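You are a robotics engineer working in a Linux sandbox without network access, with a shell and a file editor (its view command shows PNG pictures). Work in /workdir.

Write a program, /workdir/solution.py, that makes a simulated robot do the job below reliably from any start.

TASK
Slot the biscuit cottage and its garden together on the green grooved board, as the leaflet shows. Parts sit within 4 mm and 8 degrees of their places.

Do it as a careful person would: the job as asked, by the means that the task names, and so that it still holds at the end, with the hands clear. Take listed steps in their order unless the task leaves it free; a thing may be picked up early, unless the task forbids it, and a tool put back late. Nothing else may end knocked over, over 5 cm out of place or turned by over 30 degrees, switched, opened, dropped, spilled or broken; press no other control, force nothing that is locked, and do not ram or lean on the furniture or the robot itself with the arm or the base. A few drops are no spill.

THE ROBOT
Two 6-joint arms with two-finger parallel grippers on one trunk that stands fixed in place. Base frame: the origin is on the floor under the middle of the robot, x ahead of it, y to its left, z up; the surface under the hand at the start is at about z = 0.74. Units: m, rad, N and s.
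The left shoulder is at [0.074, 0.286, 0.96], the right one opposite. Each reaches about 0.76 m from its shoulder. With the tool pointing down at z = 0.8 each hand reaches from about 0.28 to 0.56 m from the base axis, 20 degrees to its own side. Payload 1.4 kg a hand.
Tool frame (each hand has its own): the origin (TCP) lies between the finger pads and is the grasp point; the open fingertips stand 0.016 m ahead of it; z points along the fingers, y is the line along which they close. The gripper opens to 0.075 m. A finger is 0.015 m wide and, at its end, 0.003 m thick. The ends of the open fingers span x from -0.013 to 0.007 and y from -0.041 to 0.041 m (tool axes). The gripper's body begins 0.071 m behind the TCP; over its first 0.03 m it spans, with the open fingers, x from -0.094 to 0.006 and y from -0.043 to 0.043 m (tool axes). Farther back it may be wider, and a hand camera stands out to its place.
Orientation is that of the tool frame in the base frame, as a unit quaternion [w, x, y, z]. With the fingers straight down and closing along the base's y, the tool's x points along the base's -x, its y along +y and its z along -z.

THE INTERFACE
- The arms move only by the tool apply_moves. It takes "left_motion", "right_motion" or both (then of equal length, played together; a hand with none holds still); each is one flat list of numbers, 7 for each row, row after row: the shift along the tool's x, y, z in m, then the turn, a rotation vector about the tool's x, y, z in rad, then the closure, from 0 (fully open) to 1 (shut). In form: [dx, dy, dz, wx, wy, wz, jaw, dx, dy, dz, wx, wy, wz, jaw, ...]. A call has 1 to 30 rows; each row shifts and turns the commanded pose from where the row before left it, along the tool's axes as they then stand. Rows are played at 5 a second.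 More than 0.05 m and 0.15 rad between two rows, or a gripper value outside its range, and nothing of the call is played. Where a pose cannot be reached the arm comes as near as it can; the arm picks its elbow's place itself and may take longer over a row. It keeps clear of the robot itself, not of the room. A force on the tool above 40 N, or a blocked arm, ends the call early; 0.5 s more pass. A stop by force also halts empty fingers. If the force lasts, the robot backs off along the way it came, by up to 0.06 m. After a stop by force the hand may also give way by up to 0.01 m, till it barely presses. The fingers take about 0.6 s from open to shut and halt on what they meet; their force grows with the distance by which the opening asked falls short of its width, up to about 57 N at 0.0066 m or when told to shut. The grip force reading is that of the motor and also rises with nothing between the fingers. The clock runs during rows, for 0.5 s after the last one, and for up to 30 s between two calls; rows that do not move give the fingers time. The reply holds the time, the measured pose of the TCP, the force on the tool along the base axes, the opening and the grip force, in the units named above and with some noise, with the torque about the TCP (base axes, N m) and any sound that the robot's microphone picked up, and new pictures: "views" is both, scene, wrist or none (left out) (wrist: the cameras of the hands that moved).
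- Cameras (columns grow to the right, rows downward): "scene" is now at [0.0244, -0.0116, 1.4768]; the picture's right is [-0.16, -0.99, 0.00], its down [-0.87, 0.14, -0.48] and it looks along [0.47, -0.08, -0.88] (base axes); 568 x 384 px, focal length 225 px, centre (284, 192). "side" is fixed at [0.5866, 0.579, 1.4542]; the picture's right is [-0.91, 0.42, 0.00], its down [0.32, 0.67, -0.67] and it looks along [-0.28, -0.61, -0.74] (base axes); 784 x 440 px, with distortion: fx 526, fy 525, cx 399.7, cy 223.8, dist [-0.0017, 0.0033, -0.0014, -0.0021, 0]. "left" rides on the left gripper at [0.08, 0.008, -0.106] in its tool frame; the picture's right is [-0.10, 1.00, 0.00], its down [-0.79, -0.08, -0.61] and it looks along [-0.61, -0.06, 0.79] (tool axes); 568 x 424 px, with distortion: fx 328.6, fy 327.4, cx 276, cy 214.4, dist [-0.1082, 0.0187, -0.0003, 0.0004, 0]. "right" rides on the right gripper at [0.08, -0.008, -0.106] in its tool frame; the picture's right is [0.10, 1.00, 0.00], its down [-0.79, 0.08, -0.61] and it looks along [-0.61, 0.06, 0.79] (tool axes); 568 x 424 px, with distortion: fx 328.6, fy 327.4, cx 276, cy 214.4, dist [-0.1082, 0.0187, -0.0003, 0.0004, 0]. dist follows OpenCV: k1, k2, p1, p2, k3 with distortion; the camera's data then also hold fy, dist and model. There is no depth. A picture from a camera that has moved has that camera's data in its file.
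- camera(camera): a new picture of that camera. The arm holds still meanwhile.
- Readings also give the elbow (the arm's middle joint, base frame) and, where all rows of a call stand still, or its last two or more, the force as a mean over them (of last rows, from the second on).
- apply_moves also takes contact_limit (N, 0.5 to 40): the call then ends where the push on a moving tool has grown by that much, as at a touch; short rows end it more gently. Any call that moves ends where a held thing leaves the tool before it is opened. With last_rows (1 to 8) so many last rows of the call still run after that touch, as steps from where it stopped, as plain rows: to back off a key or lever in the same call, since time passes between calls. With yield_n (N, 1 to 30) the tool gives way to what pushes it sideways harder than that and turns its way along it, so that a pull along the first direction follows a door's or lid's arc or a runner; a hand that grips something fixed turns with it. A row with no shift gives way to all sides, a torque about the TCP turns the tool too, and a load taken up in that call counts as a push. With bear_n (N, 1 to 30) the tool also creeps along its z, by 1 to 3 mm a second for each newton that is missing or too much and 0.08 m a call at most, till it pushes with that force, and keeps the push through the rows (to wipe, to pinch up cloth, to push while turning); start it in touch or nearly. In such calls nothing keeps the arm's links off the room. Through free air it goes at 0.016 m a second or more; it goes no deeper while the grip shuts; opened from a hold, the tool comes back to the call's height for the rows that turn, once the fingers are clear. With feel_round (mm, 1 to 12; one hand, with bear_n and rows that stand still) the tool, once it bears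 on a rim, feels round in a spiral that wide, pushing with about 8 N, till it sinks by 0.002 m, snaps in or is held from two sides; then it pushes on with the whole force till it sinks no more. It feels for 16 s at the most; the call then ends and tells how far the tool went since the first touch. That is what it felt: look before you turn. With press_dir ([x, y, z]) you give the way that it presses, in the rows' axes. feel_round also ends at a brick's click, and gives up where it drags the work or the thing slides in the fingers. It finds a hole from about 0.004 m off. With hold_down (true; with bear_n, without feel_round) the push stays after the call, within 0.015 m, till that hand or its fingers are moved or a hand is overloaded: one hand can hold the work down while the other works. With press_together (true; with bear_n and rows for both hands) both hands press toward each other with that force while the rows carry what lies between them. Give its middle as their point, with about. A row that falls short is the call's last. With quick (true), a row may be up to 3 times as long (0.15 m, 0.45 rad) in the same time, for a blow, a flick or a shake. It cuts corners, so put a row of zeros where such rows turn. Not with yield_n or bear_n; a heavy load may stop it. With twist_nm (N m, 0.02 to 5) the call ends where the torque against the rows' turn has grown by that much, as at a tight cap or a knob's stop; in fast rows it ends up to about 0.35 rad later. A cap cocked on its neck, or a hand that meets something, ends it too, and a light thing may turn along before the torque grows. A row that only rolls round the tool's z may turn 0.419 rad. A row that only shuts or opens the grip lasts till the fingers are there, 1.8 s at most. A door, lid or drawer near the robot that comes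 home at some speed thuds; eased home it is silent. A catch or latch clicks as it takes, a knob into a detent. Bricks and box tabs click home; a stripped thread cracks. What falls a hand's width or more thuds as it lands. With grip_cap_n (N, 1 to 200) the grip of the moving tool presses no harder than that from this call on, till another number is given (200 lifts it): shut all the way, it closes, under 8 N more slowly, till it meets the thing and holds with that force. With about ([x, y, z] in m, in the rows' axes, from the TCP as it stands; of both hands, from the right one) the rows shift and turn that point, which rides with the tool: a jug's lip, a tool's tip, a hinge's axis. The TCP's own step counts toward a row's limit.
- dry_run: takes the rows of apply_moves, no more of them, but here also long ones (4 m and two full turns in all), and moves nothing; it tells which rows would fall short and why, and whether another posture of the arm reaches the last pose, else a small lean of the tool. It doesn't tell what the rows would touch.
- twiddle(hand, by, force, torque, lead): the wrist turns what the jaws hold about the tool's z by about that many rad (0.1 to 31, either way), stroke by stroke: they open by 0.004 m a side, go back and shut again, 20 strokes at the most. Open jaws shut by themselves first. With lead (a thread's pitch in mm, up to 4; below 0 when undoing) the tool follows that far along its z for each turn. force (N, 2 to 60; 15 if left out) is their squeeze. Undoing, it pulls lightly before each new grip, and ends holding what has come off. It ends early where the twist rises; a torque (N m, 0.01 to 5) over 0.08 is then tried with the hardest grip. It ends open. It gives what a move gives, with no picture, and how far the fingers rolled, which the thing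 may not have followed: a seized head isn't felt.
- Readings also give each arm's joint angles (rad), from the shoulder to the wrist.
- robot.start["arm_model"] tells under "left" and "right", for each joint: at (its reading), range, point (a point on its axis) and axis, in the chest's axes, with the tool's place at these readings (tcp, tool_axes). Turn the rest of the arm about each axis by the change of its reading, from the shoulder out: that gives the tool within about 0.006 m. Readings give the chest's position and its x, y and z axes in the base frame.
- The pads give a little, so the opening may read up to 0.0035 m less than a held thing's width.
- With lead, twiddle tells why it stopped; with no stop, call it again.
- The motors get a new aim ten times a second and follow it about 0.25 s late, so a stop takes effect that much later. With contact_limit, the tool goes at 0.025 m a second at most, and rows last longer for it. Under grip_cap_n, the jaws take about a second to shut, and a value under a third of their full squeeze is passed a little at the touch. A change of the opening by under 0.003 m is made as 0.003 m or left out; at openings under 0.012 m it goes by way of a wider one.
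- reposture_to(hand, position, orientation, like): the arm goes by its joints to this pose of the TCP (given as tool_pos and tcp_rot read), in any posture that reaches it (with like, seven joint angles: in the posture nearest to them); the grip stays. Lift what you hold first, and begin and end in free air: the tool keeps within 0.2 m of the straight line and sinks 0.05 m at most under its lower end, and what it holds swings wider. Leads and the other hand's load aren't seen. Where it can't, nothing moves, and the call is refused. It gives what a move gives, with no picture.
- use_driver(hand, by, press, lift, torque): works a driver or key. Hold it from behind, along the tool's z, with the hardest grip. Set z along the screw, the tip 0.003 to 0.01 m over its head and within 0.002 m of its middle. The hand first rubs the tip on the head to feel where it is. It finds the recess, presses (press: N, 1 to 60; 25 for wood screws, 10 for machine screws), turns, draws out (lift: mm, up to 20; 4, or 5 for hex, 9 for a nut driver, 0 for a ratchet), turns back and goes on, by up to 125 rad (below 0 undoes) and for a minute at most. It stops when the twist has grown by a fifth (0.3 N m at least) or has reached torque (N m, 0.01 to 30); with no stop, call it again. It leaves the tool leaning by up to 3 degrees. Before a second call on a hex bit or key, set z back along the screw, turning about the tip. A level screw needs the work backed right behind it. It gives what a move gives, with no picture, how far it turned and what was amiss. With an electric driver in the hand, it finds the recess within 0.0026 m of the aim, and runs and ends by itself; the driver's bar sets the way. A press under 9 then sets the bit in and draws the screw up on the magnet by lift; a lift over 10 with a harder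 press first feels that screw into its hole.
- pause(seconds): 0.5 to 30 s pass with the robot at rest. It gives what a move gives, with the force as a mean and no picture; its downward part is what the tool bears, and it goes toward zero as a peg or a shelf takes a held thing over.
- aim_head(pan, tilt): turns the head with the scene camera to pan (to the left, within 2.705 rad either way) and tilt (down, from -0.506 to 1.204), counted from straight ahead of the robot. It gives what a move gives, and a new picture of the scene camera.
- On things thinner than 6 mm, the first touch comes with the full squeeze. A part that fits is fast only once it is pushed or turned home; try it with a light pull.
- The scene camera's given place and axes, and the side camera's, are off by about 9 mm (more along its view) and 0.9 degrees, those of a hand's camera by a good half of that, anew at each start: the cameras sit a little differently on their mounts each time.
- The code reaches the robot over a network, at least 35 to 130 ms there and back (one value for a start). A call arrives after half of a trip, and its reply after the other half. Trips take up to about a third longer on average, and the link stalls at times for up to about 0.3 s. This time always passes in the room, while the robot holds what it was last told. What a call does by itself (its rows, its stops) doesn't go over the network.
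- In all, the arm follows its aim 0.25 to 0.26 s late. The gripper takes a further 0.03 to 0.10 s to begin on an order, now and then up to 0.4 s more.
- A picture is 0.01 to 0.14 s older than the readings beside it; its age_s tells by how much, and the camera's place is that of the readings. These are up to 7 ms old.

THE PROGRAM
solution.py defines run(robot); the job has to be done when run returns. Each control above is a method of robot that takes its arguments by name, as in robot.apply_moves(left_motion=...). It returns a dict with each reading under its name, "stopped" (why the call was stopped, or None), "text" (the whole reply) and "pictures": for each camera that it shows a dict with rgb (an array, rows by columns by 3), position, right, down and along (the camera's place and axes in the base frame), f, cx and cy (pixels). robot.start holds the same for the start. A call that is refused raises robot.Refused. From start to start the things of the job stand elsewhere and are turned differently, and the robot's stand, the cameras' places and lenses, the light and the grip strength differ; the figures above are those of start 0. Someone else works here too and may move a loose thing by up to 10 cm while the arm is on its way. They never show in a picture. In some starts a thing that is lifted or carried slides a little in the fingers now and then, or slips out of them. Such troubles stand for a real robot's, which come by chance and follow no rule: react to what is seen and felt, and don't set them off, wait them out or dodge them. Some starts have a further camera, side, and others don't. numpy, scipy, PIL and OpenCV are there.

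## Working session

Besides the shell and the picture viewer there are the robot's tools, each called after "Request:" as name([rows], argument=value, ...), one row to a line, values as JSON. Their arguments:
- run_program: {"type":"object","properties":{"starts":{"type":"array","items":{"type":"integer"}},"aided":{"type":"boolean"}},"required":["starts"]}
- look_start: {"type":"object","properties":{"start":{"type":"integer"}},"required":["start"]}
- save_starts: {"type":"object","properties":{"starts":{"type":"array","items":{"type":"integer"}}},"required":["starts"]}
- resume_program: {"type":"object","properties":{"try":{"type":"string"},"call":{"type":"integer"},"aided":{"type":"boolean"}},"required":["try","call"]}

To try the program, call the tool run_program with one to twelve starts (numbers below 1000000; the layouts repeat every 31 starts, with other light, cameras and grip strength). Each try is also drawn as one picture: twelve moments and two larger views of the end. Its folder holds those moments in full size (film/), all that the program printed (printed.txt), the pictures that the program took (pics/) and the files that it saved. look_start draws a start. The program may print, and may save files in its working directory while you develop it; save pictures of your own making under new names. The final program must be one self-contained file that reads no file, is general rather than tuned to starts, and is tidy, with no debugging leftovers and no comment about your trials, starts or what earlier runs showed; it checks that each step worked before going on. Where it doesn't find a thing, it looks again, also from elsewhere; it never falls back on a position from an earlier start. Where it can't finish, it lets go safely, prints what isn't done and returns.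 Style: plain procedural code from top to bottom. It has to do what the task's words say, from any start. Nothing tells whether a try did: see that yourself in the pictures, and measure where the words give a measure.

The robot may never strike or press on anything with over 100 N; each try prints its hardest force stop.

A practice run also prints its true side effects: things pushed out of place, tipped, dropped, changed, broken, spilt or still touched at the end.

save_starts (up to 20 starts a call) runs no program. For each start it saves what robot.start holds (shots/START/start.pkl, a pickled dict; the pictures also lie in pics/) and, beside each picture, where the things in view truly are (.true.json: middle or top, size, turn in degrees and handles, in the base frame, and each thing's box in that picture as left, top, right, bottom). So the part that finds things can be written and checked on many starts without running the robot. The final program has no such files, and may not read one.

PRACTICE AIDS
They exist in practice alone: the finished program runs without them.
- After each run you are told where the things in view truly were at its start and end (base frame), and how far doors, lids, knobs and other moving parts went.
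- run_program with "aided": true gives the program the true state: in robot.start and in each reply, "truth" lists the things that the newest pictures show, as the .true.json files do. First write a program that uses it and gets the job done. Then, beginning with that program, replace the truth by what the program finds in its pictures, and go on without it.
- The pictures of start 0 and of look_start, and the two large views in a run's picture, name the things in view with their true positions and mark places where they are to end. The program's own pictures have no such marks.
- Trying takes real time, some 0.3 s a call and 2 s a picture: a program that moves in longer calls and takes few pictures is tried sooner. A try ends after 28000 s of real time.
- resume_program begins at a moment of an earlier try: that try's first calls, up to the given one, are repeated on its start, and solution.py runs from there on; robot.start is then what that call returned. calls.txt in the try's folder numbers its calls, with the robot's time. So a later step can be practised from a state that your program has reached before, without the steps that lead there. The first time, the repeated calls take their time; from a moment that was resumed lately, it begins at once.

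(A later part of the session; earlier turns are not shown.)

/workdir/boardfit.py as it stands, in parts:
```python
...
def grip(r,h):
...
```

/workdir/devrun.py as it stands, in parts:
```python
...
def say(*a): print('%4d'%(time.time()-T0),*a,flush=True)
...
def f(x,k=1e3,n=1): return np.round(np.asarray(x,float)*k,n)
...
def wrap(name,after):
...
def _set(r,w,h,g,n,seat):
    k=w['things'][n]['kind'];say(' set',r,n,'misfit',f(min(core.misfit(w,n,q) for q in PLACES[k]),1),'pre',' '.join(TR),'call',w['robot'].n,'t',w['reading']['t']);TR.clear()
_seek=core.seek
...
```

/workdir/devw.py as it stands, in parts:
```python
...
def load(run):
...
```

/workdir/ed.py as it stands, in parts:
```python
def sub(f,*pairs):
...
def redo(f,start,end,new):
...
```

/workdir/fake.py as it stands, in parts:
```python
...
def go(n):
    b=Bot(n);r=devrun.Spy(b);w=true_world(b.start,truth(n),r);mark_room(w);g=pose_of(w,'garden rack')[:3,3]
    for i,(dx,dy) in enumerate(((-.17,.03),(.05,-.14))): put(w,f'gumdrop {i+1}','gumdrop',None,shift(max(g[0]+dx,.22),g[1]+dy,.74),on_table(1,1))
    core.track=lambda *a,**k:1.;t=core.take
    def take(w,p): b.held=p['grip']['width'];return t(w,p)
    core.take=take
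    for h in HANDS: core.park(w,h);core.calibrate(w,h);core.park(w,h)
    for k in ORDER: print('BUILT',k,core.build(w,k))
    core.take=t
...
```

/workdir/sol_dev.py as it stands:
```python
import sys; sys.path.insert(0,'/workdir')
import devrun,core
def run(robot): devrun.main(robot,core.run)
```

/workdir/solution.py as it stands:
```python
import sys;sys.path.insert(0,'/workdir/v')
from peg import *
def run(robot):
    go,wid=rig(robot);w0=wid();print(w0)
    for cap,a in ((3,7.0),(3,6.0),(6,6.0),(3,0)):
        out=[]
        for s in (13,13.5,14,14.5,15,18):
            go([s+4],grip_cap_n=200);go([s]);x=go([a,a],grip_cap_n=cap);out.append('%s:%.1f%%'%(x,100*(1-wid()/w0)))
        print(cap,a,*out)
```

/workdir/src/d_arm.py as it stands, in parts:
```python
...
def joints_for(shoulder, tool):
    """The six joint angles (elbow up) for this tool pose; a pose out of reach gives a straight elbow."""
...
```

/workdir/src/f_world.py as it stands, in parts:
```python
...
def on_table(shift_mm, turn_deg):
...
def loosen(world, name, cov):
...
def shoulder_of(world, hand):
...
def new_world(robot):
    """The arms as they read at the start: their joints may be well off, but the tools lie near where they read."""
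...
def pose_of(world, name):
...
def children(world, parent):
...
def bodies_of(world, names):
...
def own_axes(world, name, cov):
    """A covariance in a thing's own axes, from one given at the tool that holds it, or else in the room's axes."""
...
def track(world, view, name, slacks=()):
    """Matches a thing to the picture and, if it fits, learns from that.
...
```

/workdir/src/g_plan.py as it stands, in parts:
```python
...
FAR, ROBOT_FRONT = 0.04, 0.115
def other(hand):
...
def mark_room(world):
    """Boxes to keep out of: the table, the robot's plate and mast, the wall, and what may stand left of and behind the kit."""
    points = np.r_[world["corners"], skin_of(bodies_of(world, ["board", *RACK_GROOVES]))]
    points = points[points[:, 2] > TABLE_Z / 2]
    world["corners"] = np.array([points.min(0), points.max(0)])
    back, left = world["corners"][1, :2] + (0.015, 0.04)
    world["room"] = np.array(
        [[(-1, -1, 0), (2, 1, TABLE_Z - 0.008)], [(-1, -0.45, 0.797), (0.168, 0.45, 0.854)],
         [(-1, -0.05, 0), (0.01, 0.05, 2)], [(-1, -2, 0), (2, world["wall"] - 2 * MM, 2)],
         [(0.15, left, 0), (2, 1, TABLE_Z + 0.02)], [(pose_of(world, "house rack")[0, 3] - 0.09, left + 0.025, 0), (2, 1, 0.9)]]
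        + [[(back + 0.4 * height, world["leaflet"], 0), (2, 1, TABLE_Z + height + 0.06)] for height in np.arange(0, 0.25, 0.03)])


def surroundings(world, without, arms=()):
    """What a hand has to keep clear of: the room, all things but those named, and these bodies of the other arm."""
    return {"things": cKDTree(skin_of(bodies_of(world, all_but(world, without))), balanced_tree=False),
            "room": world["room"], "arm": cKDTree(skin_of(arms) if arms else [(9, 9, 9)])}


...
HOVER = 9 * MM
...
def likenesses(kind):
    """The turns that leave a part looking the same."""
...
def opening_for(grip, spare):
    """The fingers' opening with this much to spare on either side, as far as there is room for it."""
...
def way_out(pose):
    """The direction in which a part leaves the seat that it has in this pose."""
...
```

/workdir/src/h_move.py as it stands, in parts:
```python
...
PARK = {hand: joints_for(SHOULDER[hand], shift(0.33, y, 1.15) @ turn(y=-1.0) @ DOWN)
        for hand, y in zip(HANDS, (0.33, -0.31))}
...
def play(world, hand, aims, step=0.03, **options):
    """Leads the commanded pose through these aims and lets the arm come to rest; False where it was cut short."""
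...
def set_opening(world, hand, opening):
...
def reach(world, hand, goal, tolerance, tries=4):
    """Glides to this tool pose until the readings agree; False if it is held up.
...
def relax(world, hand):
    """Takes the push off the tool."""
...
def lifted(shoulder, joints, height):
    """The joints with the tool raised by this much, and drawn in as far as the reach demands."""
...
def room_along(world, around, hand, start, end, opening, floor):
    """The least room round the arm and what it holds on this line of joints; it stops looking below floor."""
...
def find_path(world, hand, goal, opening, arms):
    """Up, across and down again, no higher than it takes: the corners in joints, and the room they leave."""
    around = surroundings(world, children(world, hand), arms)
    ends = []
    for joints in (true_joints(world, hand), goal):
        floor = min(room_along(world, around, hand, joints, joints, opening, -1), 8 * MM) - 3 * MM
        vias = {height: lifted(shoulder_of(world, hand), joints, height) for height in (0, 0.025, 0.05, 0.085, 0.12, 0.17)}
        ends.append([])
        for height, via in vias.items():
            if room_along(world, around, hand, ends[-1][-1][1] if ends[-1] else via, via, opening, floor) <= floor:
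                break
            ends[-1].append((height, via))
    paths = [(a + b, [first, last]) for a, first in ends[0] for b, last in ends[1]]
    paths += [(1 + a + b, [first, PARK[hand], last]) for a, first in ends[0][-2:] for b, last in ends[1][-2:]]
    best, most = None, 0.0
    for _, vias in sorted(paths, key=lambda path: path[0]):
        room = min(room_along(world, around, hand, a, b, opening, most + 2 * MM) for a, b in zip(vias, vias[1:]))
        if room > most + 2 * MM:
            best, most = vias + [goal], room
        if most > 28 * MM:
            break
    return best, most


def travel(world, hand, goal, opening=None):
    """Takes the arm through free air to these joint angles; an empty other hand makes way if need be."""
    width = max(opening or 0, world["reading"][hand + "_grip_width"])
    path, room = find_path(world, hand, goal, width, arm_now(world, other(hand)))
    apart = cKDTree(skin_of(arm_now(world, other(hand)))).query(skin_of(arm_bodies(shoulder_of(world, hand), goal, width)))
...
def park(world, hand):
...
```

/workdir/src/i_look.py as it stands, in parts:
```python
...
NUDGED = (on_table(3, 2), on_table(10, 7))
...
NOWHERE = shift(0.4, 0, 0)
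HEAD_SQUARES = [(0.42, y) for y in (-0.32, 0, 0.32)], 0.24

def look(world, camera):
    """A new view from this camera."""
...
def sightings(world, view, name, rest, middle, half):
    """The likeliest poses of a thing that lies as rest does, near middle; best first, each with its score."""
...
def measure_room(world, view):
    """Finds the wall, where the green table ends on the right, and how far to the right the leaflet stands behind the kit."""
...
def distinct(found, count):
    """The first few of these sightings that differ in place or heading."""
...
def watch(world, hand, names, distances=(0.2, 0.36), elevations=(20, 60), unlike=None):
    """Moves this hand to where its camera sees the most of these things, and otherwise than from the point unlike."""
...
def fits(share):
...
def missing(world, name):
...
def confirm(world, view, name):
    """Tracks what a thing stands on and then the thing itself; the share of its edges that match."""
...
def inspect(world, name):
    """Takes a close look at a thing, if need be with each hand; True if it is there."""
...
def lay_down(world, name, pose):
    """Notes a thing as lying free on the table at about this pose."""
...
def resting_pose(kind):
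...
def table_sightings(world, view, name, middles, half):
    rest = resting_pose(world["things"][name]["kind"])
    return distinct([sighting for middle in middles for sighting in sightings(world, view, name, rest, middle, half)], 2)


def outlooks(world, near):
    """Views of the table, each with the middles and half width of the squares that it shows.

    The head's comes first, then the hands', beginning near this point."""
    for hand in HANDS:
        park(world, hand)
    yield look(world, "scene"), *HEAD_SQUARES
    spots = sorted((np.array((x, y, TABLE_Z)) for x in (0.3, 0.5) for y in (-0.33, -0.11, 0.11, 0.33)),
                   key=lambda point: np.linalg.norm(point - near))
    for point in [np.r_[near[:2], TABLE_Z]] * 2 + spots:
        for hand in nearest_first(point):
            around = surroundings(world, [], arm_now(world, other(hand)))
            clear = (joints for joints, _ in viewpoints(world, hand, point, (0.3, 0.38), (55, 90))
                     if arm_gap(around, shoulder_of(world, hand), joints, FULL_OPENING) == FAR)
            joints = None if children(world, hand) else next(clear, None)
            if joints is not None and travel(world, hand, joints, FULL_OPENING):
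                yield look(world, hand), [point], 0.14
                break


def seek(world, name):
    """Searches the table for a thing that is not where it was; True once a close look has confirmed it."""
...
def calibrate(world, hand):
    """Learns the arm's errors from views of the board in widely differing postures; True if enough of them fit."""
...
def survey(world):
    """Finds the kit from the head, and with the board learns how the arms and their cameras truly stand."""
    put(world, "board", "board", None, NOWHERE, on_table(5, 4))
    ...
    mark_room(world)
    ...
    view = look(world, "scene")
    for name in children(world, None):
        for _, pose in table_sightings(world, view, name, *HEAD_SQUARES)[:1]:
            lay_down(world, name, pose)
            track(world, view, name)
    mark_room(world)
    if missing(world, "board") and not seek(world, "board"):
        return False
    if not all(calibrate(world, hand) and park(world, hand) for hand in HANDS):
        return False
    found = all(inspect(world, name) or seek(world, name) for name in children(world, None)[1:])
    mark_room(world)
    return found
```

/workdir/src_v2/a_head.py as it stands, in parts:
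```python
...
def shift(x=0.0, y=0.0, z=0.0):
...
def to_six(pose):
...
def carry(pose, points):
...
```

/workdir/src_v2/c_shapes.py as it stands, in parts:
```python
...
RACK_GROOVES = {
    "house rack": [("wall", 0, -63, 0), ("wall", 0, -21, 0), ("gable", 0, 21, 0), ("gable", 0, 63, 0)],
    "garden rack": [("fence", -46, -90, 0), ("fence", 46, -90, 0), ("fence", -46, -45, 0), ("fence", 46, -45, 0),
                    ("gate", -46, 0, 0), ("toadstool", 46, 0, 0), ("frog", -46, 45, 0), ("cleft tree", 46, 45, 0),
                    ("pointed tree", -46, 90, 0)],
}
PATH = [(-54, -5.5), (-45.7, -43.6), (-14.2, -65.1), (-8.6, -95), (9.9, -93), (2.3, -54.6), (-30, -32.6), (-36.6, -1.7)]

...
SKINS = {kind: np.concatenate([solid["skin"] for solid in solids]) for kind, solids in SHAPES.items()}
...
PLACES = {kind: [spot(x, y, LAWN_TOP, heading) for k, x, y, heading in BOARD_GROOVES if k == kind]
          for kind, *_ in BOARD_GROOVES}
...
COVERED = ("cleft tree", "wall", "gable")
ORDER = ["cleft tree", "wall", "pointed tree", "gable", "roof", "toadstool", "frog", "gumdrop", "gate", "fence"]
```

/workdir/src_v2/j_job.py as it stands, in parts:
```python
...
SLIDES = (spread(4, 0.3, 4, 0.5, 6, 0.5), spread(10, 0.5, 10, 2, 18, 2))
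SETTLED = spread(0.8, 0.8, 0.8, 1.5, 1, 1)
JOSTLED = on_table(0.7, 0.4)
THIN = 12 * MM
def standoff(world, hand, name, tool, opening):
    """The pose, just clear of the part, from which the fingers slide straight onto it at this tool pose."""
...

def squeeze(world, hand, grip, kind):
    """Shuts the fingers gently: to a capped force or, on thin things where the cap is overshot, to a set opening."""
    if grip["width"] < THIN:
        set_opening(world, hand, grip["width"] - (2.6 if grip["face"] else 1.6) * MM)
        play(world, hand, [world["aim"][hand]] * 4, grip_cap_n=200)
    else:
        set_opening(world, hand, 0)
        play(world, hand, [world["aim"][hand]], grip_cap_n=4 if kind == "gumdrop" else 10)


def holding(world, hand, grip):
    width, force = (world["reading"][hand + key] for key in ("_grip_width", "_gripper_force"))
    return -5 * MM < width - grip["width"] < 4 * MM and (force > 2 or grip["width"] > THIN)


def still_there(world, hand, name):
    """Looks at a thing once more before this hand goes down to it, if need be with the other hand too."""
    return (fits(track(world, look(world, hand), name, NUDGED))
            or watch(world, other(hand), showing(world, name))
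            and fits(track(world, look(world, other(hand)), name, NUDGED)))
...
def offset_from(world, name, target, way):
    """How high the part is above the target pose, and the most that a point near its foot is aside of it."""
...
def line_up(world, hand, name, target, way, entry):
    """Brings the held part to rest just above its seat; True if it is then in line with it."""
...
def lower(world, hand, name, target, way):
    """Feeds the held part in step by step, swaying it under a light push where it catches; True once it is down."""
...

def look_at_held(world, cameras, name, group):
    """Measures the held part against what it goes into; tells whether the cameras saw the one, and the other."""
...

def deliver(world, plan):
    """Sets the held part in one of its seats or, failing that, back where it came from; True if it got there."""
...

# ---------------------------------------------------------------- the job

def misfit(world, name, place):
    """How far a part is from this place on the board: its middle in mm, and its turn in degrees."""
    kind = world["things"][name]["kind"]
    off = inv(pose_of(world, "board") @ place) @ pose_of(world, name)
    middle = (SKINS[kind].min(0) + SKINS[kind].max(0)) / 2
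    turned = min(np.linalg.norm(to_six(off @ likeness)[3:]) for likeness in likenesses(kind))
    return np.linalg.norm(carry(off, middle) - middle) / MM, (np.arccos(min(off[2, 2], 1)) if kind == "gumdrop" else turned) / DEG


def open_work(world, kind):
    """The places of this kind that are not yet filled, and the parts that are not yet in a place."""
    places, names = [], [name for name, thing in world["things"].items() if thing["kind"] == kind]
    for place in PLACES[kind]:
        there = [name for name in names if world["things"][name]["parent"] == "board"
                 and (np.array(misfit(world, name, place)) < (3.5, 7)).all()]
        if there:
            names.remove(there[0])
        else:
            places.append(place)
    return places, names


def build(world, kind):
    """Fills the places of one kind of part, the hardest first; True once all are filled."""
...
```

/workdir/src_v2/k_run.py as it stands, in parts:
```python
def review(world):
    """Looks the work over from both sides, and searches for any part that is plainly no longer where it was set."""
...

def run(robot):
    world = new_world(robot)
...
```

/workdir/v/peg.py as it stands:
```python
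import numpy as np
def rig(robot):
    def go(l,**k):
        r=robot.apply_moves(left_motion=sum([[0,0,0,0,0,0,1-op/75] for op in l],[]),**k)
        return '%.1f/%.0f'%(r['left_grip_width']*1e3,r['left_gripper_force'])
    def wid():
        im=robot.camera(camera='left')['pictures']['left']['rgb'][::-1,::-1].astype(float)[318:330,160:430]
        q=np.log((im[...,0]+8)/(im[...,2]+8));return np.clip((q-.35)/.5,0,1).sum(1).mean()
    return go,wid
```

```bash
cd /workdir && cp -r src src_v3 && cat > e1.py <<'EOF'
from ed import *
redo('j_job.py','def squeeze(','def holding(','''def squeeze(world, hand, grip, kind):
    """Shuts the fingers gently: to a capped force or, on a biscuit's faces, where a cap is overshot, to set openings."""
    if grip["width"] > THIN:
        set_opening(world, hand, 0)
        for _ in range(4):
            width = world["reading"][hand + "_grip_width"]
            play(world, hand, [world["aim"][hand]], grip_cap_n=4 if kind == "gumdrop" else 10)
            if width - world["reading"][hand + "_grip_width"] < MM:
                break
        return
    for short in (1.0, 1.4, 1.8, 2.2, 2.6):
        for opening in (THIN + 2 * MM, grip["width"] - short * MM):
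            set_opening(world, hand, opening)
            play(world, hand, [world["aim"][hand]] * 3, grip_cap_n=200)
        if world["reading"][hand + "_gripper_force"] > 3.5:
            break


''')
sub('j_job.py',
('''    return -5 * MM < width - grip["width"] < 4 * MM and (force > 2 or grip["width"] > THIN)''',
 '''    return -5 * MM < width - grip["width"] < 4 * MM and (force > 1.5 or grip["width"] > THIN)'''))
redo('j_job.py','def look_at_held(','def deliver(','''def look_at_held(world, cameras, name, group, slacks):
    """Measures the held part against what it goes into; tells whether the cameras saw the one, and the other."""
    part_seen = group_seen = False
    for camera in cameras:
        view = look(world, camera)
        group_seen |= fits(track(world, view, group, NUDGED))
        part_seen |= fits(track(world, view, name, () if part_seen else slacks))
    return part_seen, group_seen


def has_stayed(world, name, seat, camera):
    """Checks that a part sits where it was let go; it takes views from three sides to tell that it does not."""
    kind, local = world["things"][name]["kind"], seat["local"] @ seat["likeness"]
    for needed in (GOOD_SHARE, 0.6, 0.6):
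        put(world, name, kind, seat["parent"], local, SETTLED if seat["parent"] else own_axes(world, name, on_table(3, 2)))
        share = confirm(world, look(world, camera), name)
        if (share or 0) >= needed and (seat["parent"] is None or in_place(world, name, local)):
            return True
        unlike = pose_of(world, camera + " camera")[:3, 3]
        camera = next((hand for hand in (other(camera), camera)
                       if watch(world, hand, [name], (0.2, 0.3), (25, 75), unlike)), camera)
    return fits(share) or inspect(world, name) or seek(world, name)


def let_go(world, hand, grip, name, seat, camera):
    """Opens the fingers, draws them clear and looks at the part."""
    opening = opening_for(grip, 4 * MM)
    set_opening(world, hand, opening)
    play(world, hand, [], grip_cap_n=200)
    put(world, name, world["things"][name]["kind"], seat["parent"], seat["local"] @ seat["likeness"], SETTLED)
    if seat["parent"]:
        loosen(world, seat["parent"], JOSTLED)
    reach(world, hand, standoff(world, hand, name, pose_of(world, hand), opening), 6 * MM, 2)
    has_stayed(world, name, seat, camera)


def set_in(world, hand, grip, name, seat):
    """Carries the held part to a seat, feeds it in and, once it is seen to be down, lets go; False if it does not get so far."""
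    group, local = seat["parent"], seat["local"] @ seat["tilt"] @ seat["likeness"]
    way = way_out(pose_of(world, group) @ seat["local"])
    goal = pose_of(world, group) @ local @ inv(world["things"][name]["local"])
    hover = shift(*way * (seat["entry"] + HOVER + 3 * MM)) @ goal
    if not travel(world, hand, joints_for(shoulder_of(world, hand), hover)):
        return False
    if group is None and holding(world, hand, grip):
        reach(world, hand, goal, 2 * MM, 2)
        let_go(world, hand, grip, name, seat, hand)
        return True
    cameras, misses = [hand], 0
    for _ in range(3):
        if not holding(world, hand, grip):
            return False
        unlike = pose_of(world, cameras[0] + " camera")[:3, 3]
        cameras = [other(hand)] * watch(world, other(hand), [name], unlike=unlike) + [hand]
        part_seen, group_seen = look_at_held(world, cameras, name, group, SLIDES)
        misses += not group_seen
        if misses == 2:
            seek(world, group)
            return False
        if not (part_seen and group_seen):
            continue
        target = pose_of(world, group) @ local
        down = line_up(world, hand, name, target, way, seat["entry"]) and lower(world, hand, name, target, way)
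        relax(world, hand)
        loosen(world, group, JOSTLED)
        if down and holding(world, hand, grip):
            if not look_at_held(world, cameras[:1], name, group, ())[0]:
                look_at_held(world, cameras, name, group, SLIDES)
            height, aside = offset_from(world, name, pose_of(world, group) @ local, way)
            if height < 4.5 * MM and aside < 4 * MM:
                let_go(world, hand, grip, name, seat, cameras[0])
                return True
        rise = seat["entry"] + HOVER + 3 * MM - offset_from(world, name, target, way)[0]
        reach(world, hand, shift(*way * rise) @ pose_of(world, hand), 4 * MM, 2)
    return False


''')
redo('k_run.py','def misfit(','def build(','''def open_work(world, kind):
    """The places of this kind that are not yet filled, and the parts that are not yet in a place."""
    places, names = [], [name for name, thing in world["things"].items() if thing["kind"] == kind]
    for place in PLACES[kind]:
        there = [name for name in names if world["things"][name]["parent"] == "board" and in_place(world, name, place)]
        if there:
            names.remove(there[0])
        else:
            places.append(place)
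    return places, names


''')
sub('j_job.py',('def has_stayed(','''def misfit(world, name, place):
    """How far a part is from this place on what it stands on: its middle in mm, and its turn in degrees."""
    kind, off = world["things"][name]["kind"], inv(place) @ world["things"][name]["local"]
    middle = (SKINS[kind].min(0) + SKINS[kind].max(0)) / 2
    turned = min(np.linalg.norm(to_six(off @ likeness)[3:]) for likeness in likenesses(kind))
    return np.linalg.norm(carry(off, middle) - middle) / MM, (np.arccos(min(off[2, 2], 1)) if kind == "gumdrop" else turned) / DEG


def in_place(world, name, place):
    away, turned = misfit(world, name, place)
    return away < 3.5 and turned < 7


def has_stayed('''))
redo('k_run.py','def run(',None,'''def assemble(world):
    """Follows the leaflet step by step, then looks the work over and mends what has come out of place."""
    if not survey(world):
        print("Not done: the board or some of the kit was not found.")
    elif all(build(world, kind) for kind in ORDER):
        review(world)
        for kind in ORDER:
            if kind not in COVERED:
                build(world, kind)


def run(robot):
    world = new_world(robot)
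    for stage in (assemble, clear_hands):
        try:
            stage(world)
        except robot.Refused as refusal:
            print("The robot refused a call:", refusal)
    for kind in ORDER:
        if open_work(world, kind)[0]:
            print(f"Not done: {len(open_work(world, kind)[0])} x {kind} not in place.")
''')
# survey
sub('i_look.py',
('HEAD_SQUARES = [(0.42, y) for y in (-0.32, 0, 0.32)], 0.24','HEAD_SQUARES = [(0.42, -0.32), (0.42, 0), (0.42, 0.32), (0.66, -0.32)], 0.24'),
('''    rest = resting_pose(world["things"][name]["kind"])
    return distinct([sighting for middle in middles for sighting in sightings(world, view, name, rest, middle, half)], 2)
''','''    """The two likeliest poses of a thing in these squares; the leaflet and the other things on the table are no parts."""
    rest = resting_pose(world["things"][name]["kind"])
    found = [sighting for middle in middles for sighting in sightings(world, view, name, rest, middle, half)]
    return distinct([(score, pose) for score, pose in found if name in PLATES or is_free(world, pose[:3, 3])], 2)
'''),
('''    spots = sorted((np.array((x, y, TABLE_Z)) for x in (0.3, 0.5) for y in (-0.33, -0.11, 0.11, 0.33)),
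                   key=lambda point: np.linalg.norm(point - near))
    for point in [np.r_[near[:2], TABLE_Z]] * 2 + spots:
''','''    spots = [np.array((x, y, TABLE_Z)) for x in (0.3, 0.5, 0.7) for y in (-0.42, -0.2, 0.02, 0.24)]
    spots = sorted((point for point in spots if is_free(world, point)), key=lambda point: np.linalg.norm(point - near))
    for point in [np.r_[near[:2], TABLE_Z]] * 2 + spots:
'''),
('''    for name in children(world, None):
        for _, pose in table_sightings(world, view, name, *HEAD_SQUARES)[:1]:
            lay_down(world, name, pose)
            track(world, view, name)
    mark_room(world)
    if missing(world, "board") and not seek(world, "board"):
        return False
    if not all(calibrate(world, hand) and park(world, hand) for hand in HANDS):
        return False
    found = all(inspect(world, name) or seek(world, name) for name in children(world, None)[1:])
    mark_room(world)
    return found
''','''    for name in children(world, None):
        for _, pose in table_sightings(world, view, name, *HEAD_SQUARES)[:1]:
            lay_down(world, name, pose)
            track(world, view, name)
        if name == PLATES[-1]:
            measure_room(world, view)
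    if missing(world, "board") and not seek(world, "board"):
        return False
    if not all(calibrate(world, hand) and park(world, hand) for hand in HANDS):
        return False
    measure_room(world, view)
    found = all(inspect(world, name) or seek(world, name) for name in children(world, None)[1:])
    mark_room(world)
    return found
'''))
sub('c_shapes.py',('''PATH = [''','''PLATES = ("board", *RACK_GROOVES)
PATH = ['''))
sub('g_plan.py',('bodies_of(world, ["board", *RACK_GROOVES])','bodies_of(world, PLATES)'),
('def surroundings(','''def is_free(world, point):
    """Whether the table at this point lies outside the boxes to keep out of."""
    point = np.r_[point[:2], TABLE_Z + 0.01]
    return not ((world["room"][:, 0] < point) & (point < world["room"][:, 1])).all(1).any()


def surroundings('''))
sub('h_move.py',
('''    paths += [(1 + a + b, [first, PARK[hand], last]) for a, first in ends[0][-2:] for b, last in ends[1][-2:]]
    best, most = None, 0.0
    for _, vias in sorted(paths, key=lambda path: path[0]):
        room = min(room_along(world, around, hand, a, b, opening, most + 2 * MM) for a, b in zip(vias, vias[1:]))
        if room > most + 2 * MM:
            best, most = vias + [goal], room
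        if most > 28 * MM:
            break
    return best, most
''','''    paths += [(1 + a + b, [first, PARK[hand], last]) for a, first in ends[0][-2:] for b, last in ends[1][-2:]]
    first, last = (end[-1][1] for end in ends)
    for mix in world["random"].random((16, 7)):
        paths.append((2, [first, lifted(shoulder, first + (last - first) * mix[:6], 0.01 + 0.2 * mix[6]), last]))
    best, most = None, 0.0
    for effort, vias in sorted(paths, key=lambda path: path[0]):
        if most > (28 if effort < 2 else 14) * MM:
            break
        room = FAR
        for a, b in zip(vias, vias[1:]):
            room = min(room, room_along(world, around, hand, a, b, opening, most + 2 * MM)) if room > most + 2 * MM else 0
        if room > most + 2 * MM:
            best, most = vias + [goal], room
    return best, most
'''),
('''    around = surroundings(world, children(world, hand), arms)
    ends = []
''','''    around, shoulder, ends = surroundings(world, children(world, hand), arms), shoulder_of(world, hand), []
'''),
('lifted(shoulder_of(world, hand), joints, height) for height','lifted(shoulder, joints, height) for height'))
EOF
python3 e1.py && python3 -c "import core" && sed -i "s/core.misfit(w,n,q)/dev_misfit(w,n,q)/g" devrun.py && cat >> devrun.py <<'EOF'
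def dev_misfit(w,n,q):
    t=w['things'][n];l=t['local'];t['local']=inv(pose_of(w,'board'))@pose_of(w,n);r=core.misfit(w,n,q);t['local']=l;return r
wrap('measure_room',lambda r,w,v:say('  room wall',f(w['wall'],n=0),'leaflet',f(w['leaflet'],n=0)))
wrap('squeeze',lambda r,w,h,*a:say('   squeezed',f(w['reading'][h+'_grip_width']),w['reading'][h+'_gripper_force']))
EOF
python3 - <<'EOF'
import re
s=open('/workdir/fake.py').read()
s=s.replace("""mark_room(w);g=pose_of(w,'garden rack')[:3,3]
    for i,(dx,dy) in enumerate(((-.17,.03),(.05,-.14))): put(w,f'gumdrop {i+1}','gumdrop',None,shift(max(g[0]+dx,.22),g[1]+dy,.74),on_table(1,1))""","""import json;lay=json.load(open('layout.json'))[str(n)];w['wall']=lay['wall'];w['leaflet']=lay['leaflet'];mark_room(w)
    for i,(x,y) in enumerate(lay['gum']): put(w,f'gumdrop {i+1}','gumdrop',None,shift(x,y,.74),on_table(1,1))""")
open('/workdir/fake.py','w').write(s)
EOF
export OMP_NUM_THREADS=1; (timeout 550 python3 fake.py 29 > v/f29.txt 2>&1 &) ; timeout 550 python3 fake.py 12 > v/f12.txt 2>&1; grep -E "TAKE|BUILT|False|Error|LIMIT|RAKE" v/f12.txt | cut -c1-130 | head -70
```

```text
   6 TAKE cleft tree 8 right edge+0 at [-0. -0. 64.] tilt 0 cost 0.0 to board [82. 56.] call 26
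    for k in ORDER: print('BUILT',k,core.build(w,k))
NameError: name 'in_place' is not definedTraceback (most recent call last):
  File "/workdir/e1.py", line 102, in <module>
    redo('k_run.py','def misfit(','def build(','''def open_work(world, kind):
    ~~~~^^^^^^^^^^^^^^^^^^^^^^^^^^^^^^^^^^^^^^^^^^^^^^^^^^^^^^^^^^^^^^^^^^^^^
        """The places of this kind that are not yet filled, and the parts that are not yet in a place."""
        ^^^^^^^^^^^^^^^^^^^^^^^^^^^^^^^^^^^^^^^^^^^^^^^^^^^^^^^^^^^^^^^^^^^^^^^^^^^^^^^^^^^^^^^^^^^^^^^^^
    ...<9 lines>...
    
    
    ''')
    ^^^^
  File "/workdir/ed.py", line 8, in redo
    s=open('/workdir/src/'+f).read();a=s.index(start);b=s.index(end,a+1) if end else len(s)
                                       ~~~~~~~^^^^^^^
ValueError: substring not found
```

```bash
cd /workdir && pkill -f fake.py; cp src_v3/*.py src/ && python3 - <<'EOF'
j=open('/workdir/src/j_job.py').read();k=open('/workdir/src/k_run.py').read()
i=j.index('# ---------------------------------------------------------------- the job')
open('/workdir/src/j_job.py','w').write(j[:i]);open('/workdir/src/k_run.py','w').write(j[i:]+k)
EOF
python3 e1.py && python3 -c "import core" && sed -i "s/core.misfit(w,n,q)/dev_misfit(w,n,q)/g" devrun.py && cat >> devrun.py <<'EOF'
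def dev_misfit(w,n,q):
    t=w['things'][n];l=t['local'];t['local']=inv(pose_of(w,'board'))@pose_of(w,n);r=core.misfit(w,n,q);t['local']=l;return r
wrap('measure_room',lambda r,w,v:say('  room wall',f(w['wall'],n=0),'leaflet',f(w['leaflet'],n=0)))
wrap('squeeze',lambda r,w,h,*a:say('   squeezed',f(w['reading'][h+'_grip_width']),w['reading'][h+'_gripper_force']))
EOF
grep -c dev_misfit devrun.py; grep -n "layout.json" fake.py | cut -c1-80
export OMP_NUM_THREADS=1; (timeout 550 python3 fake.py 29 > v/f29.txt 2>&1 &) ; timeout 550 python3 fake.py 12 > v/f12.txt 2>&1; grep -E "TAKE|BUILT|False|Error|LIMIT|RAKE" v/f12.txt | cut -c1-130 | head -70
```

```text
3
22:    b=Bot(n);r=devrun.Spy(b);w=true_world(b.start,truth(n),r);import json;lay
   5 TAKE cleft tree 8 right edge+0 at [-0. -0. 64.] tilt 0 cost 0.0 to board [82. 56.] call 25
BUILT cleft tree True
   8 TAKE wall 1 left edge-35 at [-0. -3. 62.] tilt 0 cost 0.8 to board [-81.  36.] call 45
  13 TAKE wall 2 left edge-21 at [-0. -2. 63.] tilt 0 cost 0.6 to board [-9. 36.] call 67
BUILT wall True
  16 TAKE pointed tree 9 right edge-7 at [-0. -1. 64.] tilt 0 cost 0.0 to board [82. 56.] call 88
BUILT pointed tree True
  19 TAKE gable 3 left edge-21 at [ 25.  -2. 104.] tilt 0 cost 0.1 to board [-45.   1.] call 117
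  21 TAKE gable 4 left edge-28 at [ 25.  -3. 104.] tilt 0 cost 0.2 to board [-45.  70.] call 146
BUILT gable True
  25 RAKE roof 2 [256. 208. 740.] [  0.   0. -82.] 34.0 call 175
  28 TAKE roof 1 left edge-35 at [ 5.  0. 17.] tilt -24 cost 5.9 to board [-80.  36.] call 185
  30 TAKE roof 2 left edge-14 at [-4.  0. 17.] tilt 0 cost 0.1 to board [-10.  36.] call 208
BUILT roof True
  35 TAKE toadstool 6 right edge-7 at [-0. -1. 31.] tilt 0 cost 1.1 to board [-85. -52.] call 232
BUILT toadstool True
  38 TAKE frog 7 right edge+0 at [-0. -0. 44.] tilt 0 cost 0.0 to board [ 62. -34.] call 253
BUILT frog True
  43 TAKE gumdrop 1 right edge+0 at [-0.  0. 18.] tilt 0 cost 0.0 to board [-45.   1.] call 275
  45 TAKE gumdrop 2 right edge-49 at [-8.  0. 17.] tilt 0 cost 1.2 to board [-45.  70.] call 294
BUILT gumdrop True
  47 TAKE gate 5 right edge-7 at [-0. -1. 33.] tilt 0 cost 0.0 to board [  0. -92.] call 316
BUILT gate True
  76 TAKE fence 1 right edge+0 at [-0. -0. 31.] tilt 0 cost 2.9 to board [ 72. -92.] call 337
  80   watch left False dist 488.0
 104 TAKE fence 2 right edge+0 at [-0. -0. 31.] tilt 0 cost 3.2 to board [132. -40.] call 356
 133 TAKE fence 3 right edge-28 at [-0. -3. 36.] tilt -7 cost 3.7 to board [-132.  -40.] call 378
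 137 TAKE fence 4 right face-21 at [ 0.  0. 30.] tilt 0 cost 1.6 to board [-72. -92.] call 400
BUILT fence True
```

```bash
cd /workdir && grep -E "TAKE|BUILT|False|Error|LIMIT|RAKE" v/f29.txt | grep -E "gumdrop|False|Error|LIMIT" | cut -c1-130; cp sol_dev.py solution.py
```

```text
  29 TAKE gumdrop 2 left edge-42 at [-7.  0. 17.] tilt 0 cost 0.4 to board [-45.  70.] call 259
  45 TAKE gumdrop 1 right edge-49 at [-9.  4. 22.] tilt 0 cost 4.5 to None [ 320. -120.] call 291
  47 TAKE gumdrop 1 left edge+0 at [-0.  0. 18.] tilt 0 cost 0.0 to board [-45.   1.] call 305
BUILT gumdrop True
```

Request:
run_program(starts=[9,21,60,43,56,39], aided=true)

```text
start 9: the program ran to its end; ended at 1123 s after 573 calls; force stops 0; side effects: none; picture: runs/030_start9/film.png
truly, at the start (base frame, m): grooved board middle [0.454, 0.017, 0.747], turned 7.0 degrees; wall biscuit middle [0.543, 0.256, 0.778], turned -100.0 degrees; wall biscuit middle [0.502, 0.264, 0.778], turned -100.0 degrees; gable biscuit middle [0.626, 0.241, 0.807], turned -100.0 degrees; gable biscuit middle [0.585, 0.248, 0.807], turned -100.0 degrees; cleft tree biscuit middle [0.57, -0.34, 0.784], turned -77.0 degrees; pointed tree biscuit middle [0.594, -0.24, 0.793], turned -77.0 degrees; frog biscuit middle [0.55, -0.25, 0.775], turned -77.0 degrees; toadstool biscuit middle [0.526, -0.349, 0.772], turned -77.0 degrees; fence biscuit middle [0.482, -0.359, 0.767], turned -77.0 degrees; fence biscuit middle [0.462, -0.269, 0.767], turned -77.0 degrees; fence biscuit middle [0.438, -0.369, 0.767], turned -77.0 degrees; fence biscuit middle [0.418, -0.279, 0.767], turned -77.0 degrees; gate biscuit middle [0.506, -0.26, 0.771], turned -77.0 degrees; roof biscuit middle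 [0.421, 0.218, 0.744], turned -95.0 degrees; roof biscuit middle [0.318, 0.258, 0.744], turned -77.0 degrees
truly, at the end (base frame, m): grooved board middle [0.43, 0.017, 0.747], turned 2.0 degrees; wall biscuit middle [0.42, 0.051, 0.775], turned -88.0 degrees; wall biscuit middle [0.348, 0.048, 0.775], turned -88.0 degrees; gable biscuit middle [0.383, 0.084, 0.804], turned -178.0 degrees; gable biscuit middle [0.386, 0.014, 0.804], turned -178.0 degrees; cleft tree biscuit middle [0.511, 0.075, 0.781], turned 2.0 degrees; pointed tree biscuit middle [0.511, 0.075, 0.79], turned -88.0 degrees; frog biscuit middle [0.494, -0.016, 0.772], turned 2.0 degrees; toadstool biscuit middle [0.348, -0.039, 0.769], turned 2.0 degrees; fence biscuit middle [0.361, -0.078, 0.764], turned 2.0 degrees; fence biscuit middle [0.3, -0.027, 0.764], turned 92.0 degrees; fence biscuit middle [0.506, -0.073, 0.764], turned -178.0 degrees; fence biscuit middle [0.563, -0.019, 0.764], turned 92.0 degrees; gate biscuit middle [0.434, -0.075, 0.768], turned -178.0 degrees; roof biscuit middle [0.423, 0.05, 0.824], turned -88.0 degrees; roof biscuit middle [0.347, 0.047, 0.824], turned 92.0 degrees

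start 21: the program ran to its end; ended at 175 s after 66 calls; force stops 0; side effects: none; picture: runs/030_start21/film.png
truly, at the start (base frame, m): grooved board middle [0.379, -0.068, 0.747], turned -95.0 degrees; wall biscuit middle [0.439, 0.207, 0.778], turned -89.0 degrees; wall biscuit middle [0.397, 0.207, 0.778], turned -89.0 degrees; gable biscuit middle [0.523, 0.209, 0.807], turned -89.0 degrees; gable biscuit middle [0.481, 0.208, 0.807], turned -89.0 degrees; cleft tree biscuit middle [0.385, -0.386, 0.784], turned -93.0 degrees; pointed tree biscuit middle [0.434, -0.297, 0.793], turned -93.0 degrees; frog biscuit middle [0.389, -0.295, 0.775], turned -93.0 degrees; toadstool biscuit middle [0.34, -0.384, 0.772], turned -93.0 degrees; fence biscuit middle [0.295, -0.382, 0.767], turned -93.0 degrees; fence biscuit middle [0.299, -0.29, 0.767], turned -93.0 degrees; fence biscuit middle [0.25, -0.38, 0.767], turned -93.0 degrees; fence biscuit middle [0.254, -0.288, 0.767], turned -93.0 degrees; gate biscuit middle [0.344, -0.292, 0.771], turned -93.0 degrees; roof biscuit middle [0.308, 0.2, 0.744], turned -87.0 degrees; roof biscuit middle [0.213, 0.204, 0.744], turned -86.0 degrees
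truly, at the end (base frame, m): grooved board middle [0.379, -0.068, 0.747], turned -95.0 degrees; wall biscuit middle [0.439, 0.207, 0.778], turned -89.0 degrees; wall biscuit middle [0.397, 0.207, 0.778], turned -89.0 degrees; gable biscuit middle [0.523, 0.209, 0.807], turned -89.0 degrees; gable biscuit middle [0.481, 0.208, 0.807], turned -89.0 degrees; cleft tree biscuit middle [0.385, -0.386, 0.784], turned -93.0 degrees; pointed tree biscuit middle [0.434, -0.297, 0.793], turned -93.0 degrees; frog biscuit middle [0.389, -0.295, 0.775], turned -93.0 degrees; toadstool biscuit middle [0.34, -0.384, 0.772], turned -93.0 degrees; fence biscuit middle [0.295, -0.382, 0.767], turned -93.0 degrees; fence biscuit middle [0.299, -0.29, 0.767], turned -93.0 degrees; fence biscuit middle [0.25, -0.38, 0.767], turned -93.0 degrees; fence biscuit middle [0.254, -0.288, 0.767], turned -93.0 degrees; gate biscuit middle [0.344, -0.292, 0.771], turned -93.0 degrees; roof biscuit middle [0.308, 0.2, 0.744], turned -87.0 degrees; roof biscuit middle [0.213, 0.204, 0.744], turned -86.0 degrees

start 60: the program ran to its end; ended at 809 s after 404 calls; force stops 0; side effects: none; picture: runs/030_start60/film.png
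truly, at the start (base frame, m): grooved board middle [0.489, -0.004, 0.747], turned -89.0 degrees; wall biscuit middle [0.523, 0.281, 0.778], turned -92.0 degrees; wall biscuit middle [0.481, 0.283, 0.778], turned -92.0 degrees; gable biscuit middle [0.607, 0.279, 0.807], turned -92.0 degrees; gable biscuit middle [0.565, 0.28, 0.807], turned -92.0 degrees; cleft tree biscuit middle [0.571, -0.318, 0.784], turned -89.0 degrees; pointed tree biscuit middle [0.613, -0.225, 0.793], turned -89.0 degrees; frog biscuit middle [0.568, -0.226, 0.775], turned -89.0 degrees; toadstool biscuit middle [0.526, -0.319, 0.772], turned -89.0 degrees; fence biscuit middle [0.481, -0.32, 0.767], turned -89.0 degrees; fence biscuit middle [0.478, -0.228, 0.767], turned -89.0 degrees; fence biscuit middle [0.436, -0.321, 0.767], turned -89.0 degrees; fence biscuit middle [0.433, -0.229, 0.767], turned -89.0 degrees; gate biscuit middle [0.523, -0.227, 0.771], turned -89.0 degrees; roof biscuit middle [0.412, 0.262, 0.744], turned -87.0 degrees; roof biscuit middle [0.321, 0.136, 0.744], turned -79.0 degrees
truly, at the end (base frame, m): grooved board middle [0.489, -0.004, 0.747], turned -89.0 degrees; wall biscuit middle [0.522, 0.078, 0.775], turned -179.0 degrees; wall biscuit middle [0.524, 0.006, 0.775], turned -179.0 degrees; gable biscuit middle [0.606, 0.279, 0.807], turned -92.0 degrees; gable biscuit middle [0.564, 0.28, 0.807], turned -92.0 degrees; cleft tree biscuit middle [0.543, -0.085, 0.781], turned -89.0 degrees; pointed tree biscuit middle [0.575, -0.225, 0.787], turned -88.0 degrees; frog biscuit middle [0.556, -0.227, 0.775], turned -88.0 degrees; toadstool biscuit middle [0.516, -0.32, 0.772], turned -88.0 degrees; fence biscuit middle [0.471, -0.321, 0.767],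 turned -88.0 degrees; fence biscuit middle [0.468, -0.229, 0.767], turned -88.0 degrees; fence biscuit middle [0.426, -0.323, 0.767], turned -88.0 degrees; fence biscuit middle [0.423, -0.231, 0.767], turned -88.0 degrees; gate biscuit middle [0.513, -0.228, 0.771], turned -88.0 degrees; roof biscuit middle [0.412, 0.262, 0.744], turned -87.0 degrees; roof biscuit middle [0.321, 0.136, 0.744], turned -79.0 degrees

start 43: the program ran to its end; ended at 263 s after 78 calls; force stops 0; side effects: none; picture: runs/030_start43/film.png
truly, at the start (base frame, m): grooved board middle [0.383, -0.037, 0.747], turned -169.0 degrees; wall biscuit middle [0.478, 0.223, 0.778], turned -89.0 degrees; wall biscuit middle [0.436, 0.222, 0.778], turned -89.0 degrees; gable biscuit middle [0.562, 0.224, 0.807], turned -89.0 degrees; gable biscuit middle [0.52, 0.223, 0.807], turned -89.0 degrees; cleft tree biscuit middle [0.492, -0.357, 0.784], turned -85.0 degrees; pointed tree biscuit middle [0.529, -0.261, 0.793], turned -85.0 degrees; frog biscuit middle [0.484, -0.265, 0.775], turned -85.0 degrees; toadstool biscuit middle [0.448, -0.361, 0.772], turned -85.0 degrees; fence biscuit middle [0.403, -0.365, 0.767], turned -85.0 degrees; fence biscuit middle [0.394, -0.273, 0.767], turned -85.0 degrees; fence biscuit middle [0.358, -0.369, 0.767], turned -85.0 degrees; fence biscuit middle [0.35, -0.277, 0.767], turned -85.0 degrees; gate biscuit middle [0.439, -0.269, 0.771], turned -85.0 degrees; roof biscuit middle [0.359, 0.231, 0.744], turned -82.0 degrees; roof biscuit middle [0.256, 0.208, 0.744], turned -82.0 degrees
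truly, at the end (base frame, m): grooved board middle [0.383, -0.037, 0.747], turned -169.0 degrees; wall biscuit middle [0.478, 0.223, 0.778], turned -89.0 degrees; wall biscuit middle [0.436, 0.222, 0.778], turned -89.0 degrees; gable biscuit middle [0.562, 0.224, 0.807], turned -89.0 degrees; gable biscuit middle [0.52, 0.223, 0.807], turned -89.0 degrees; cleft tree biscuit middle [0.492, -0.357, 0.784], turned -85.0 degrees; pointed tree biscuit middle [0.529, -0.261, 0.793], turned -85.0 degrees; frog biscuit middle [0.484, -0.265, 0.775], turned -85.0 degrees; toadstool biscuit middle [0.448, -0.361, 0.772], turned -85.0 degrees; fence biscuit middle [0.403, -0.365, 0.767], turned -85.0 degrees; fence biscuit middle [0.394, -0.273, 0.767], turned -85.0 degrees; fence biscuit middle [0.358, -0.369, 0.767], turned -85.0 degrees; fence biscuit middle [0.35, -0.277, 0.767], turned -85.0 degrees; gate biscuit middle [0.439, -0.269, 0.771], turned -85.0 degrees; roof biscuit middle [0.359, 0.231, 0.744], turned -82.0 degrees; roof biscuit middle [0.256, 0.208, 0.744], turned -82.0 degrees

start 56: the program ran to its end; ended at 1121 s after 536 calls; force stops 0; side effects: none; picture: runs/030_start56/film.png
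truly, at the start (base frame, m): grooved board middle [0.437, -0.092, 0.747], turned 178.0 degrees; wall biscuit middle [0.544, 0.163, 0.778], turned -98.0 degrees; wall biscuit middle [0.503, 0.168, 0.778], turned -98.0 degrees; gable biscuit middle [0.628, 0.152, 0.807], turned -98.0 degrees; gable biscuit middle [0.586, 0.157, 0.807], turned -98.0 degrees; cleft tree biscuit middle [0.577, -0.371, 0.784], turned -86.0 degrees; pointed tree biscuit middle [0.616, -0.277, 0.793], turned -86.0 degrees; frog biscuit middle [0.571, -0.279, 0.775], turned -86.0 degrees; toadstool biscuit middle [0.532, -0.374, 0.772], turned -86.0 degrees; fence biscuit middle [0.487, -0.377, 0.767], turned -86.0 degrees; fence biscuit middle [0.481, -0.285, 0.767], turned -86.0 degrees; fence biscuit middle [0.442, -0.38, 0.767], turned -86.0 degrees; fence biscuit middle [0.436, -0.288, 0.767], turned -86.0 degrees; gate biscuit middle [0.526, -0.282, 0.771], turned -86.0 degrees; roof biscuit middle [0.407, 0.155, 0.744], turned -85.0 degrees; roof biscuit middle [0.319, 0.158, 0.744], turned -87.0 degrees
truly, at the end (base frame, m): grooved board middle [0.396, -0.088, 0.747], turned 180.0 degrees; wall biscuit middle [0.405, -0.124, 0.775], turned -91.0 degrees; wall biscuit middle [0.477, -0.124, 0.775], turned -90.0 degrees; gable biscuit middle [0.44, -0.16, 0.804], turned 180.0 degrees; gable biscuit middle [0.442, -0.089, 0.804], turned 180.0 degrees; cleft tree biscuit middle [0.315, -0.143, 0.781], turned 0.0 degrees; pointed tree biscuit middle [0.315, -0.142, 0.79], turned -90.0 degrees; frog biscuit middle [0.335, -0.053, 0.772], turned 0.0 degrees; toadstool biscuit middle [0.482, -0.036, 0.769], turned 0.0 degrees; fence biscuit middle [0.487, -0.377, 0.767], turned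 -86.0 degrees; fence biscuit middle [0.481, -0.285, 0.767], turned -86.0 degrees; fence biscuit middle [0.442, -0.379, 0.767], turned -86.0 degrees; fence biscuit middle [0.436, -0.288, 0.767], turned -86.0 degrees; gate biscuit middle [0.526, -0.282, 0.771], turned -86.0 degrees; roof biscuit middle [0.479, -0.125, 0.825], turned -91.0 degrees; roof biscuit middle [0.403, -0.125, 0.825], turned -91.0 degrees

start 39: the program ran to its end; ended at 1467 s after 761 calls; force stops 0; side effects: none; picture: runs/030_start39/film.png
truly, at the start (base frame, m): grooved board middle [0.489, -0.138, 0.747], turned -90.0 degrees; wall biscuit middle [0.582, 0.132, 0.778], turned -92.0 degrees; wall biscuit middle [0.54, 0.133, 0.778], turned -92.0 degrees; gable biscuit middle [0.666, 0.129, 0.807], turned -92.0 degrees; gable biscuit middle [0.624, 0.131, 0.807], turned -92.0 degrees; cleft tree biscuit middle [0.609, -0.449, 0.784], turned -92.0 degrees; pointed tree biscuit middle [0.657, -0.358, 0.793], turned -92.0 degrees; frog biscuit middle [0.612, -0.357, 0.775], turned -92.0 degrees; toadstool biscuit middle [0.564, -0.447, 0.772], turned -92.0 degrees; fence biscuit middle [0.519, -0.446, 0.767], turned -92.0 degrees; fence biscuit middle [0.522, -0.354, 0.767], turned -92.0 degrees; fence biscuit middle [0.474, -0.444, 0.767], turned -92.0 degrees; fence biscuit middle [0.478, -0.352, 0.767], turned -92.0 degrees; gate biscuit middle [0.567, -0.355, 0.771], turned -92.0 degrees; roof biscuit middle [0.463, 0.124, 0.744], turned -92.0 degrees; roof biscuit middle [0.379, 0.171, 0.744], turned -85.0 degrees
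truly, at the end (base frame, m): grooved board middle [0.491, -0.136, 0.747], turned -91.0 degrees; wall biscuit middle [0.528, -0.056, 0.775], turned 179.0 degrees; wall biscuit middle [0.526, -0.128, 0.775], turned 179.0 degrees; gable biscuit middle [0.562, -0.092, 0.804], turned -91.0 degrees; gable biscuit middle [0.492, -0.09, 0.804], turned -91.0 degrees; cleft tree biscuit middle [0.545, -0.218, 0.781], turned -91.0 degrees; pointed tree biscuit middle [0.546, -0.218, 0.79], turned 0.0 degrees; frog biscuit middle [0.455, -0.198, 0.772], turned -91.0 degrees; toadstool biscuit middle [0.439, -0.051, 0.769], turned -90.0 degrees; fence biscuit middle [0.453, -0.004, 0.764], turned -1.0 degrees; fence biscuit middle [0.45, -0.268, 0.764], turned 179.0 degrees; fence biscuit middle [0.398, -0.206, 0.764], turned -91.0 degrees; fence biscuit middle [0.4, -0.063, 0.764], turned -91.0 degrees; gate biscuit middle [0.399, -0.135, 0.768], turned -91.0 degrees; roof biscuit middle [0.528, -0.053, 0.824], turned -1.0 degrees; roof biscuit middle [0.526, -0.129, 0.824], turned 179.0 degrees
```

```bash
cd /workdir; for s in 9 21 60 43 56 39; do echo "== $s"; cat runs/030_start$s/printed.txt | head -5; grep -E "END|worst|FAILED|SEEK|sought|survey|room wall|RAKE" runs/030_start$s/dev.txt | cut -c1-150; done
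```

```text
== 9
  34   room wall -458.0 leaflet -239.0
  91   room wall -454.0 leaflet -238.0
 113 survey True
 845 RAKE board [451.4   7.9 740. ] [0.1 0.1 7.7] 42.0 call 435
1201 END t 1122.7 cpu 132 open {}
1201   worst ((np.float64(1.0179416950334232), np.float64(0.2284279449920123)), 'gumdrop 2')
== 21
  33   room wall -470.0 leaflet -460.0
  99   room wall -471.0 leaflet -461.0
 117 SEEK gumdrop 2 [400.   0.   0.] call 39
 156  sought False gumdrop 2 [400.   0.   0.]
 156 survey False
 161 END t 175.4 cpu 27 open {'cleft tree': 1, 'wall': 2, 'pointed tree': 1, 'gable': 2, 'roof': 2, 'toadstool': 1, 'frog': 1, 'gumdrop': 2, 'gate': 1
 161   worst ((np.float64(853.9688780706828), np.float64(0.003306268512153333)), 'gumdrop 2')
== 60
  35   room wall -444.0 leaflet -128.0
  96   room wall -443.0 leaflet -128.0
 120 survey True
 765 FAILED pointed tree
 783 END t 809.1 cpu 60 open {'pointed tree': 1, 'gable': 2, 'roof': 2, 'toadstool': 1, 'frog': 1, 'gumdrop': 2, 'gate': 1, 'fence': 4}
 783   worst ((np.float64(410.3667157952212), np.float64(0.7925644588006419)), 'toadstool 6')
== 43
  35   room wall -470.0 leaflet -133.0
  97   room wall -470.0 leaflet -460.0
 122 SEEK gumdrop 2 [ 705. -146.  740.] call 39
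 228  sought False gumdrop 2 [400.   0.   0.]
 228 survey False
 232 END t 263.2 cpu 57 open {'cleft tree': 1, 'wall': 2, 'pointed tree': 1, 'gable': 2, 'roof': 2, 'toadstool': 1, 'frog': 1, 'gumdrop': 2, 'gate': 1
 232   worst ((np.float64(854.216845641412), np.float64(0.0067897306760560504)), 'gumdrop 2')
== 56
  35   room wall -478.0 leaflet -216.0
  97   room wall -481.0 leaflet -220.0
 124 survey True
 681 RAKE board [435.1 -81.2 740. ] [  0.1  -0.  179.9] 42.0 call 317
1135 SEEK gumdrop 2 [ 441. -347.  826.] call 531
1142  sought True gumdrop 2 [ 468. -375.  740.]
1154 FAILED gumdrop
1163 END t 1121.3 cpu 131 open {'gumdrop': 1, 'gate': 1, 'fence': 4}
1163   worst ((np.float64(342.79304017979365), np.float64(3.8381731392624387)), 'fence 2')
== 39
  31   room wall -532.0 leaflet -285.0
  87   room wall -536.0 leaflet -285.0
 112 survey True
1527 END t 1467.1 cpu 119 open {}
1527   worst ((np.float64(1.1558038990781867), np.float64(0.6586209761683577)), 'roof 1')
```

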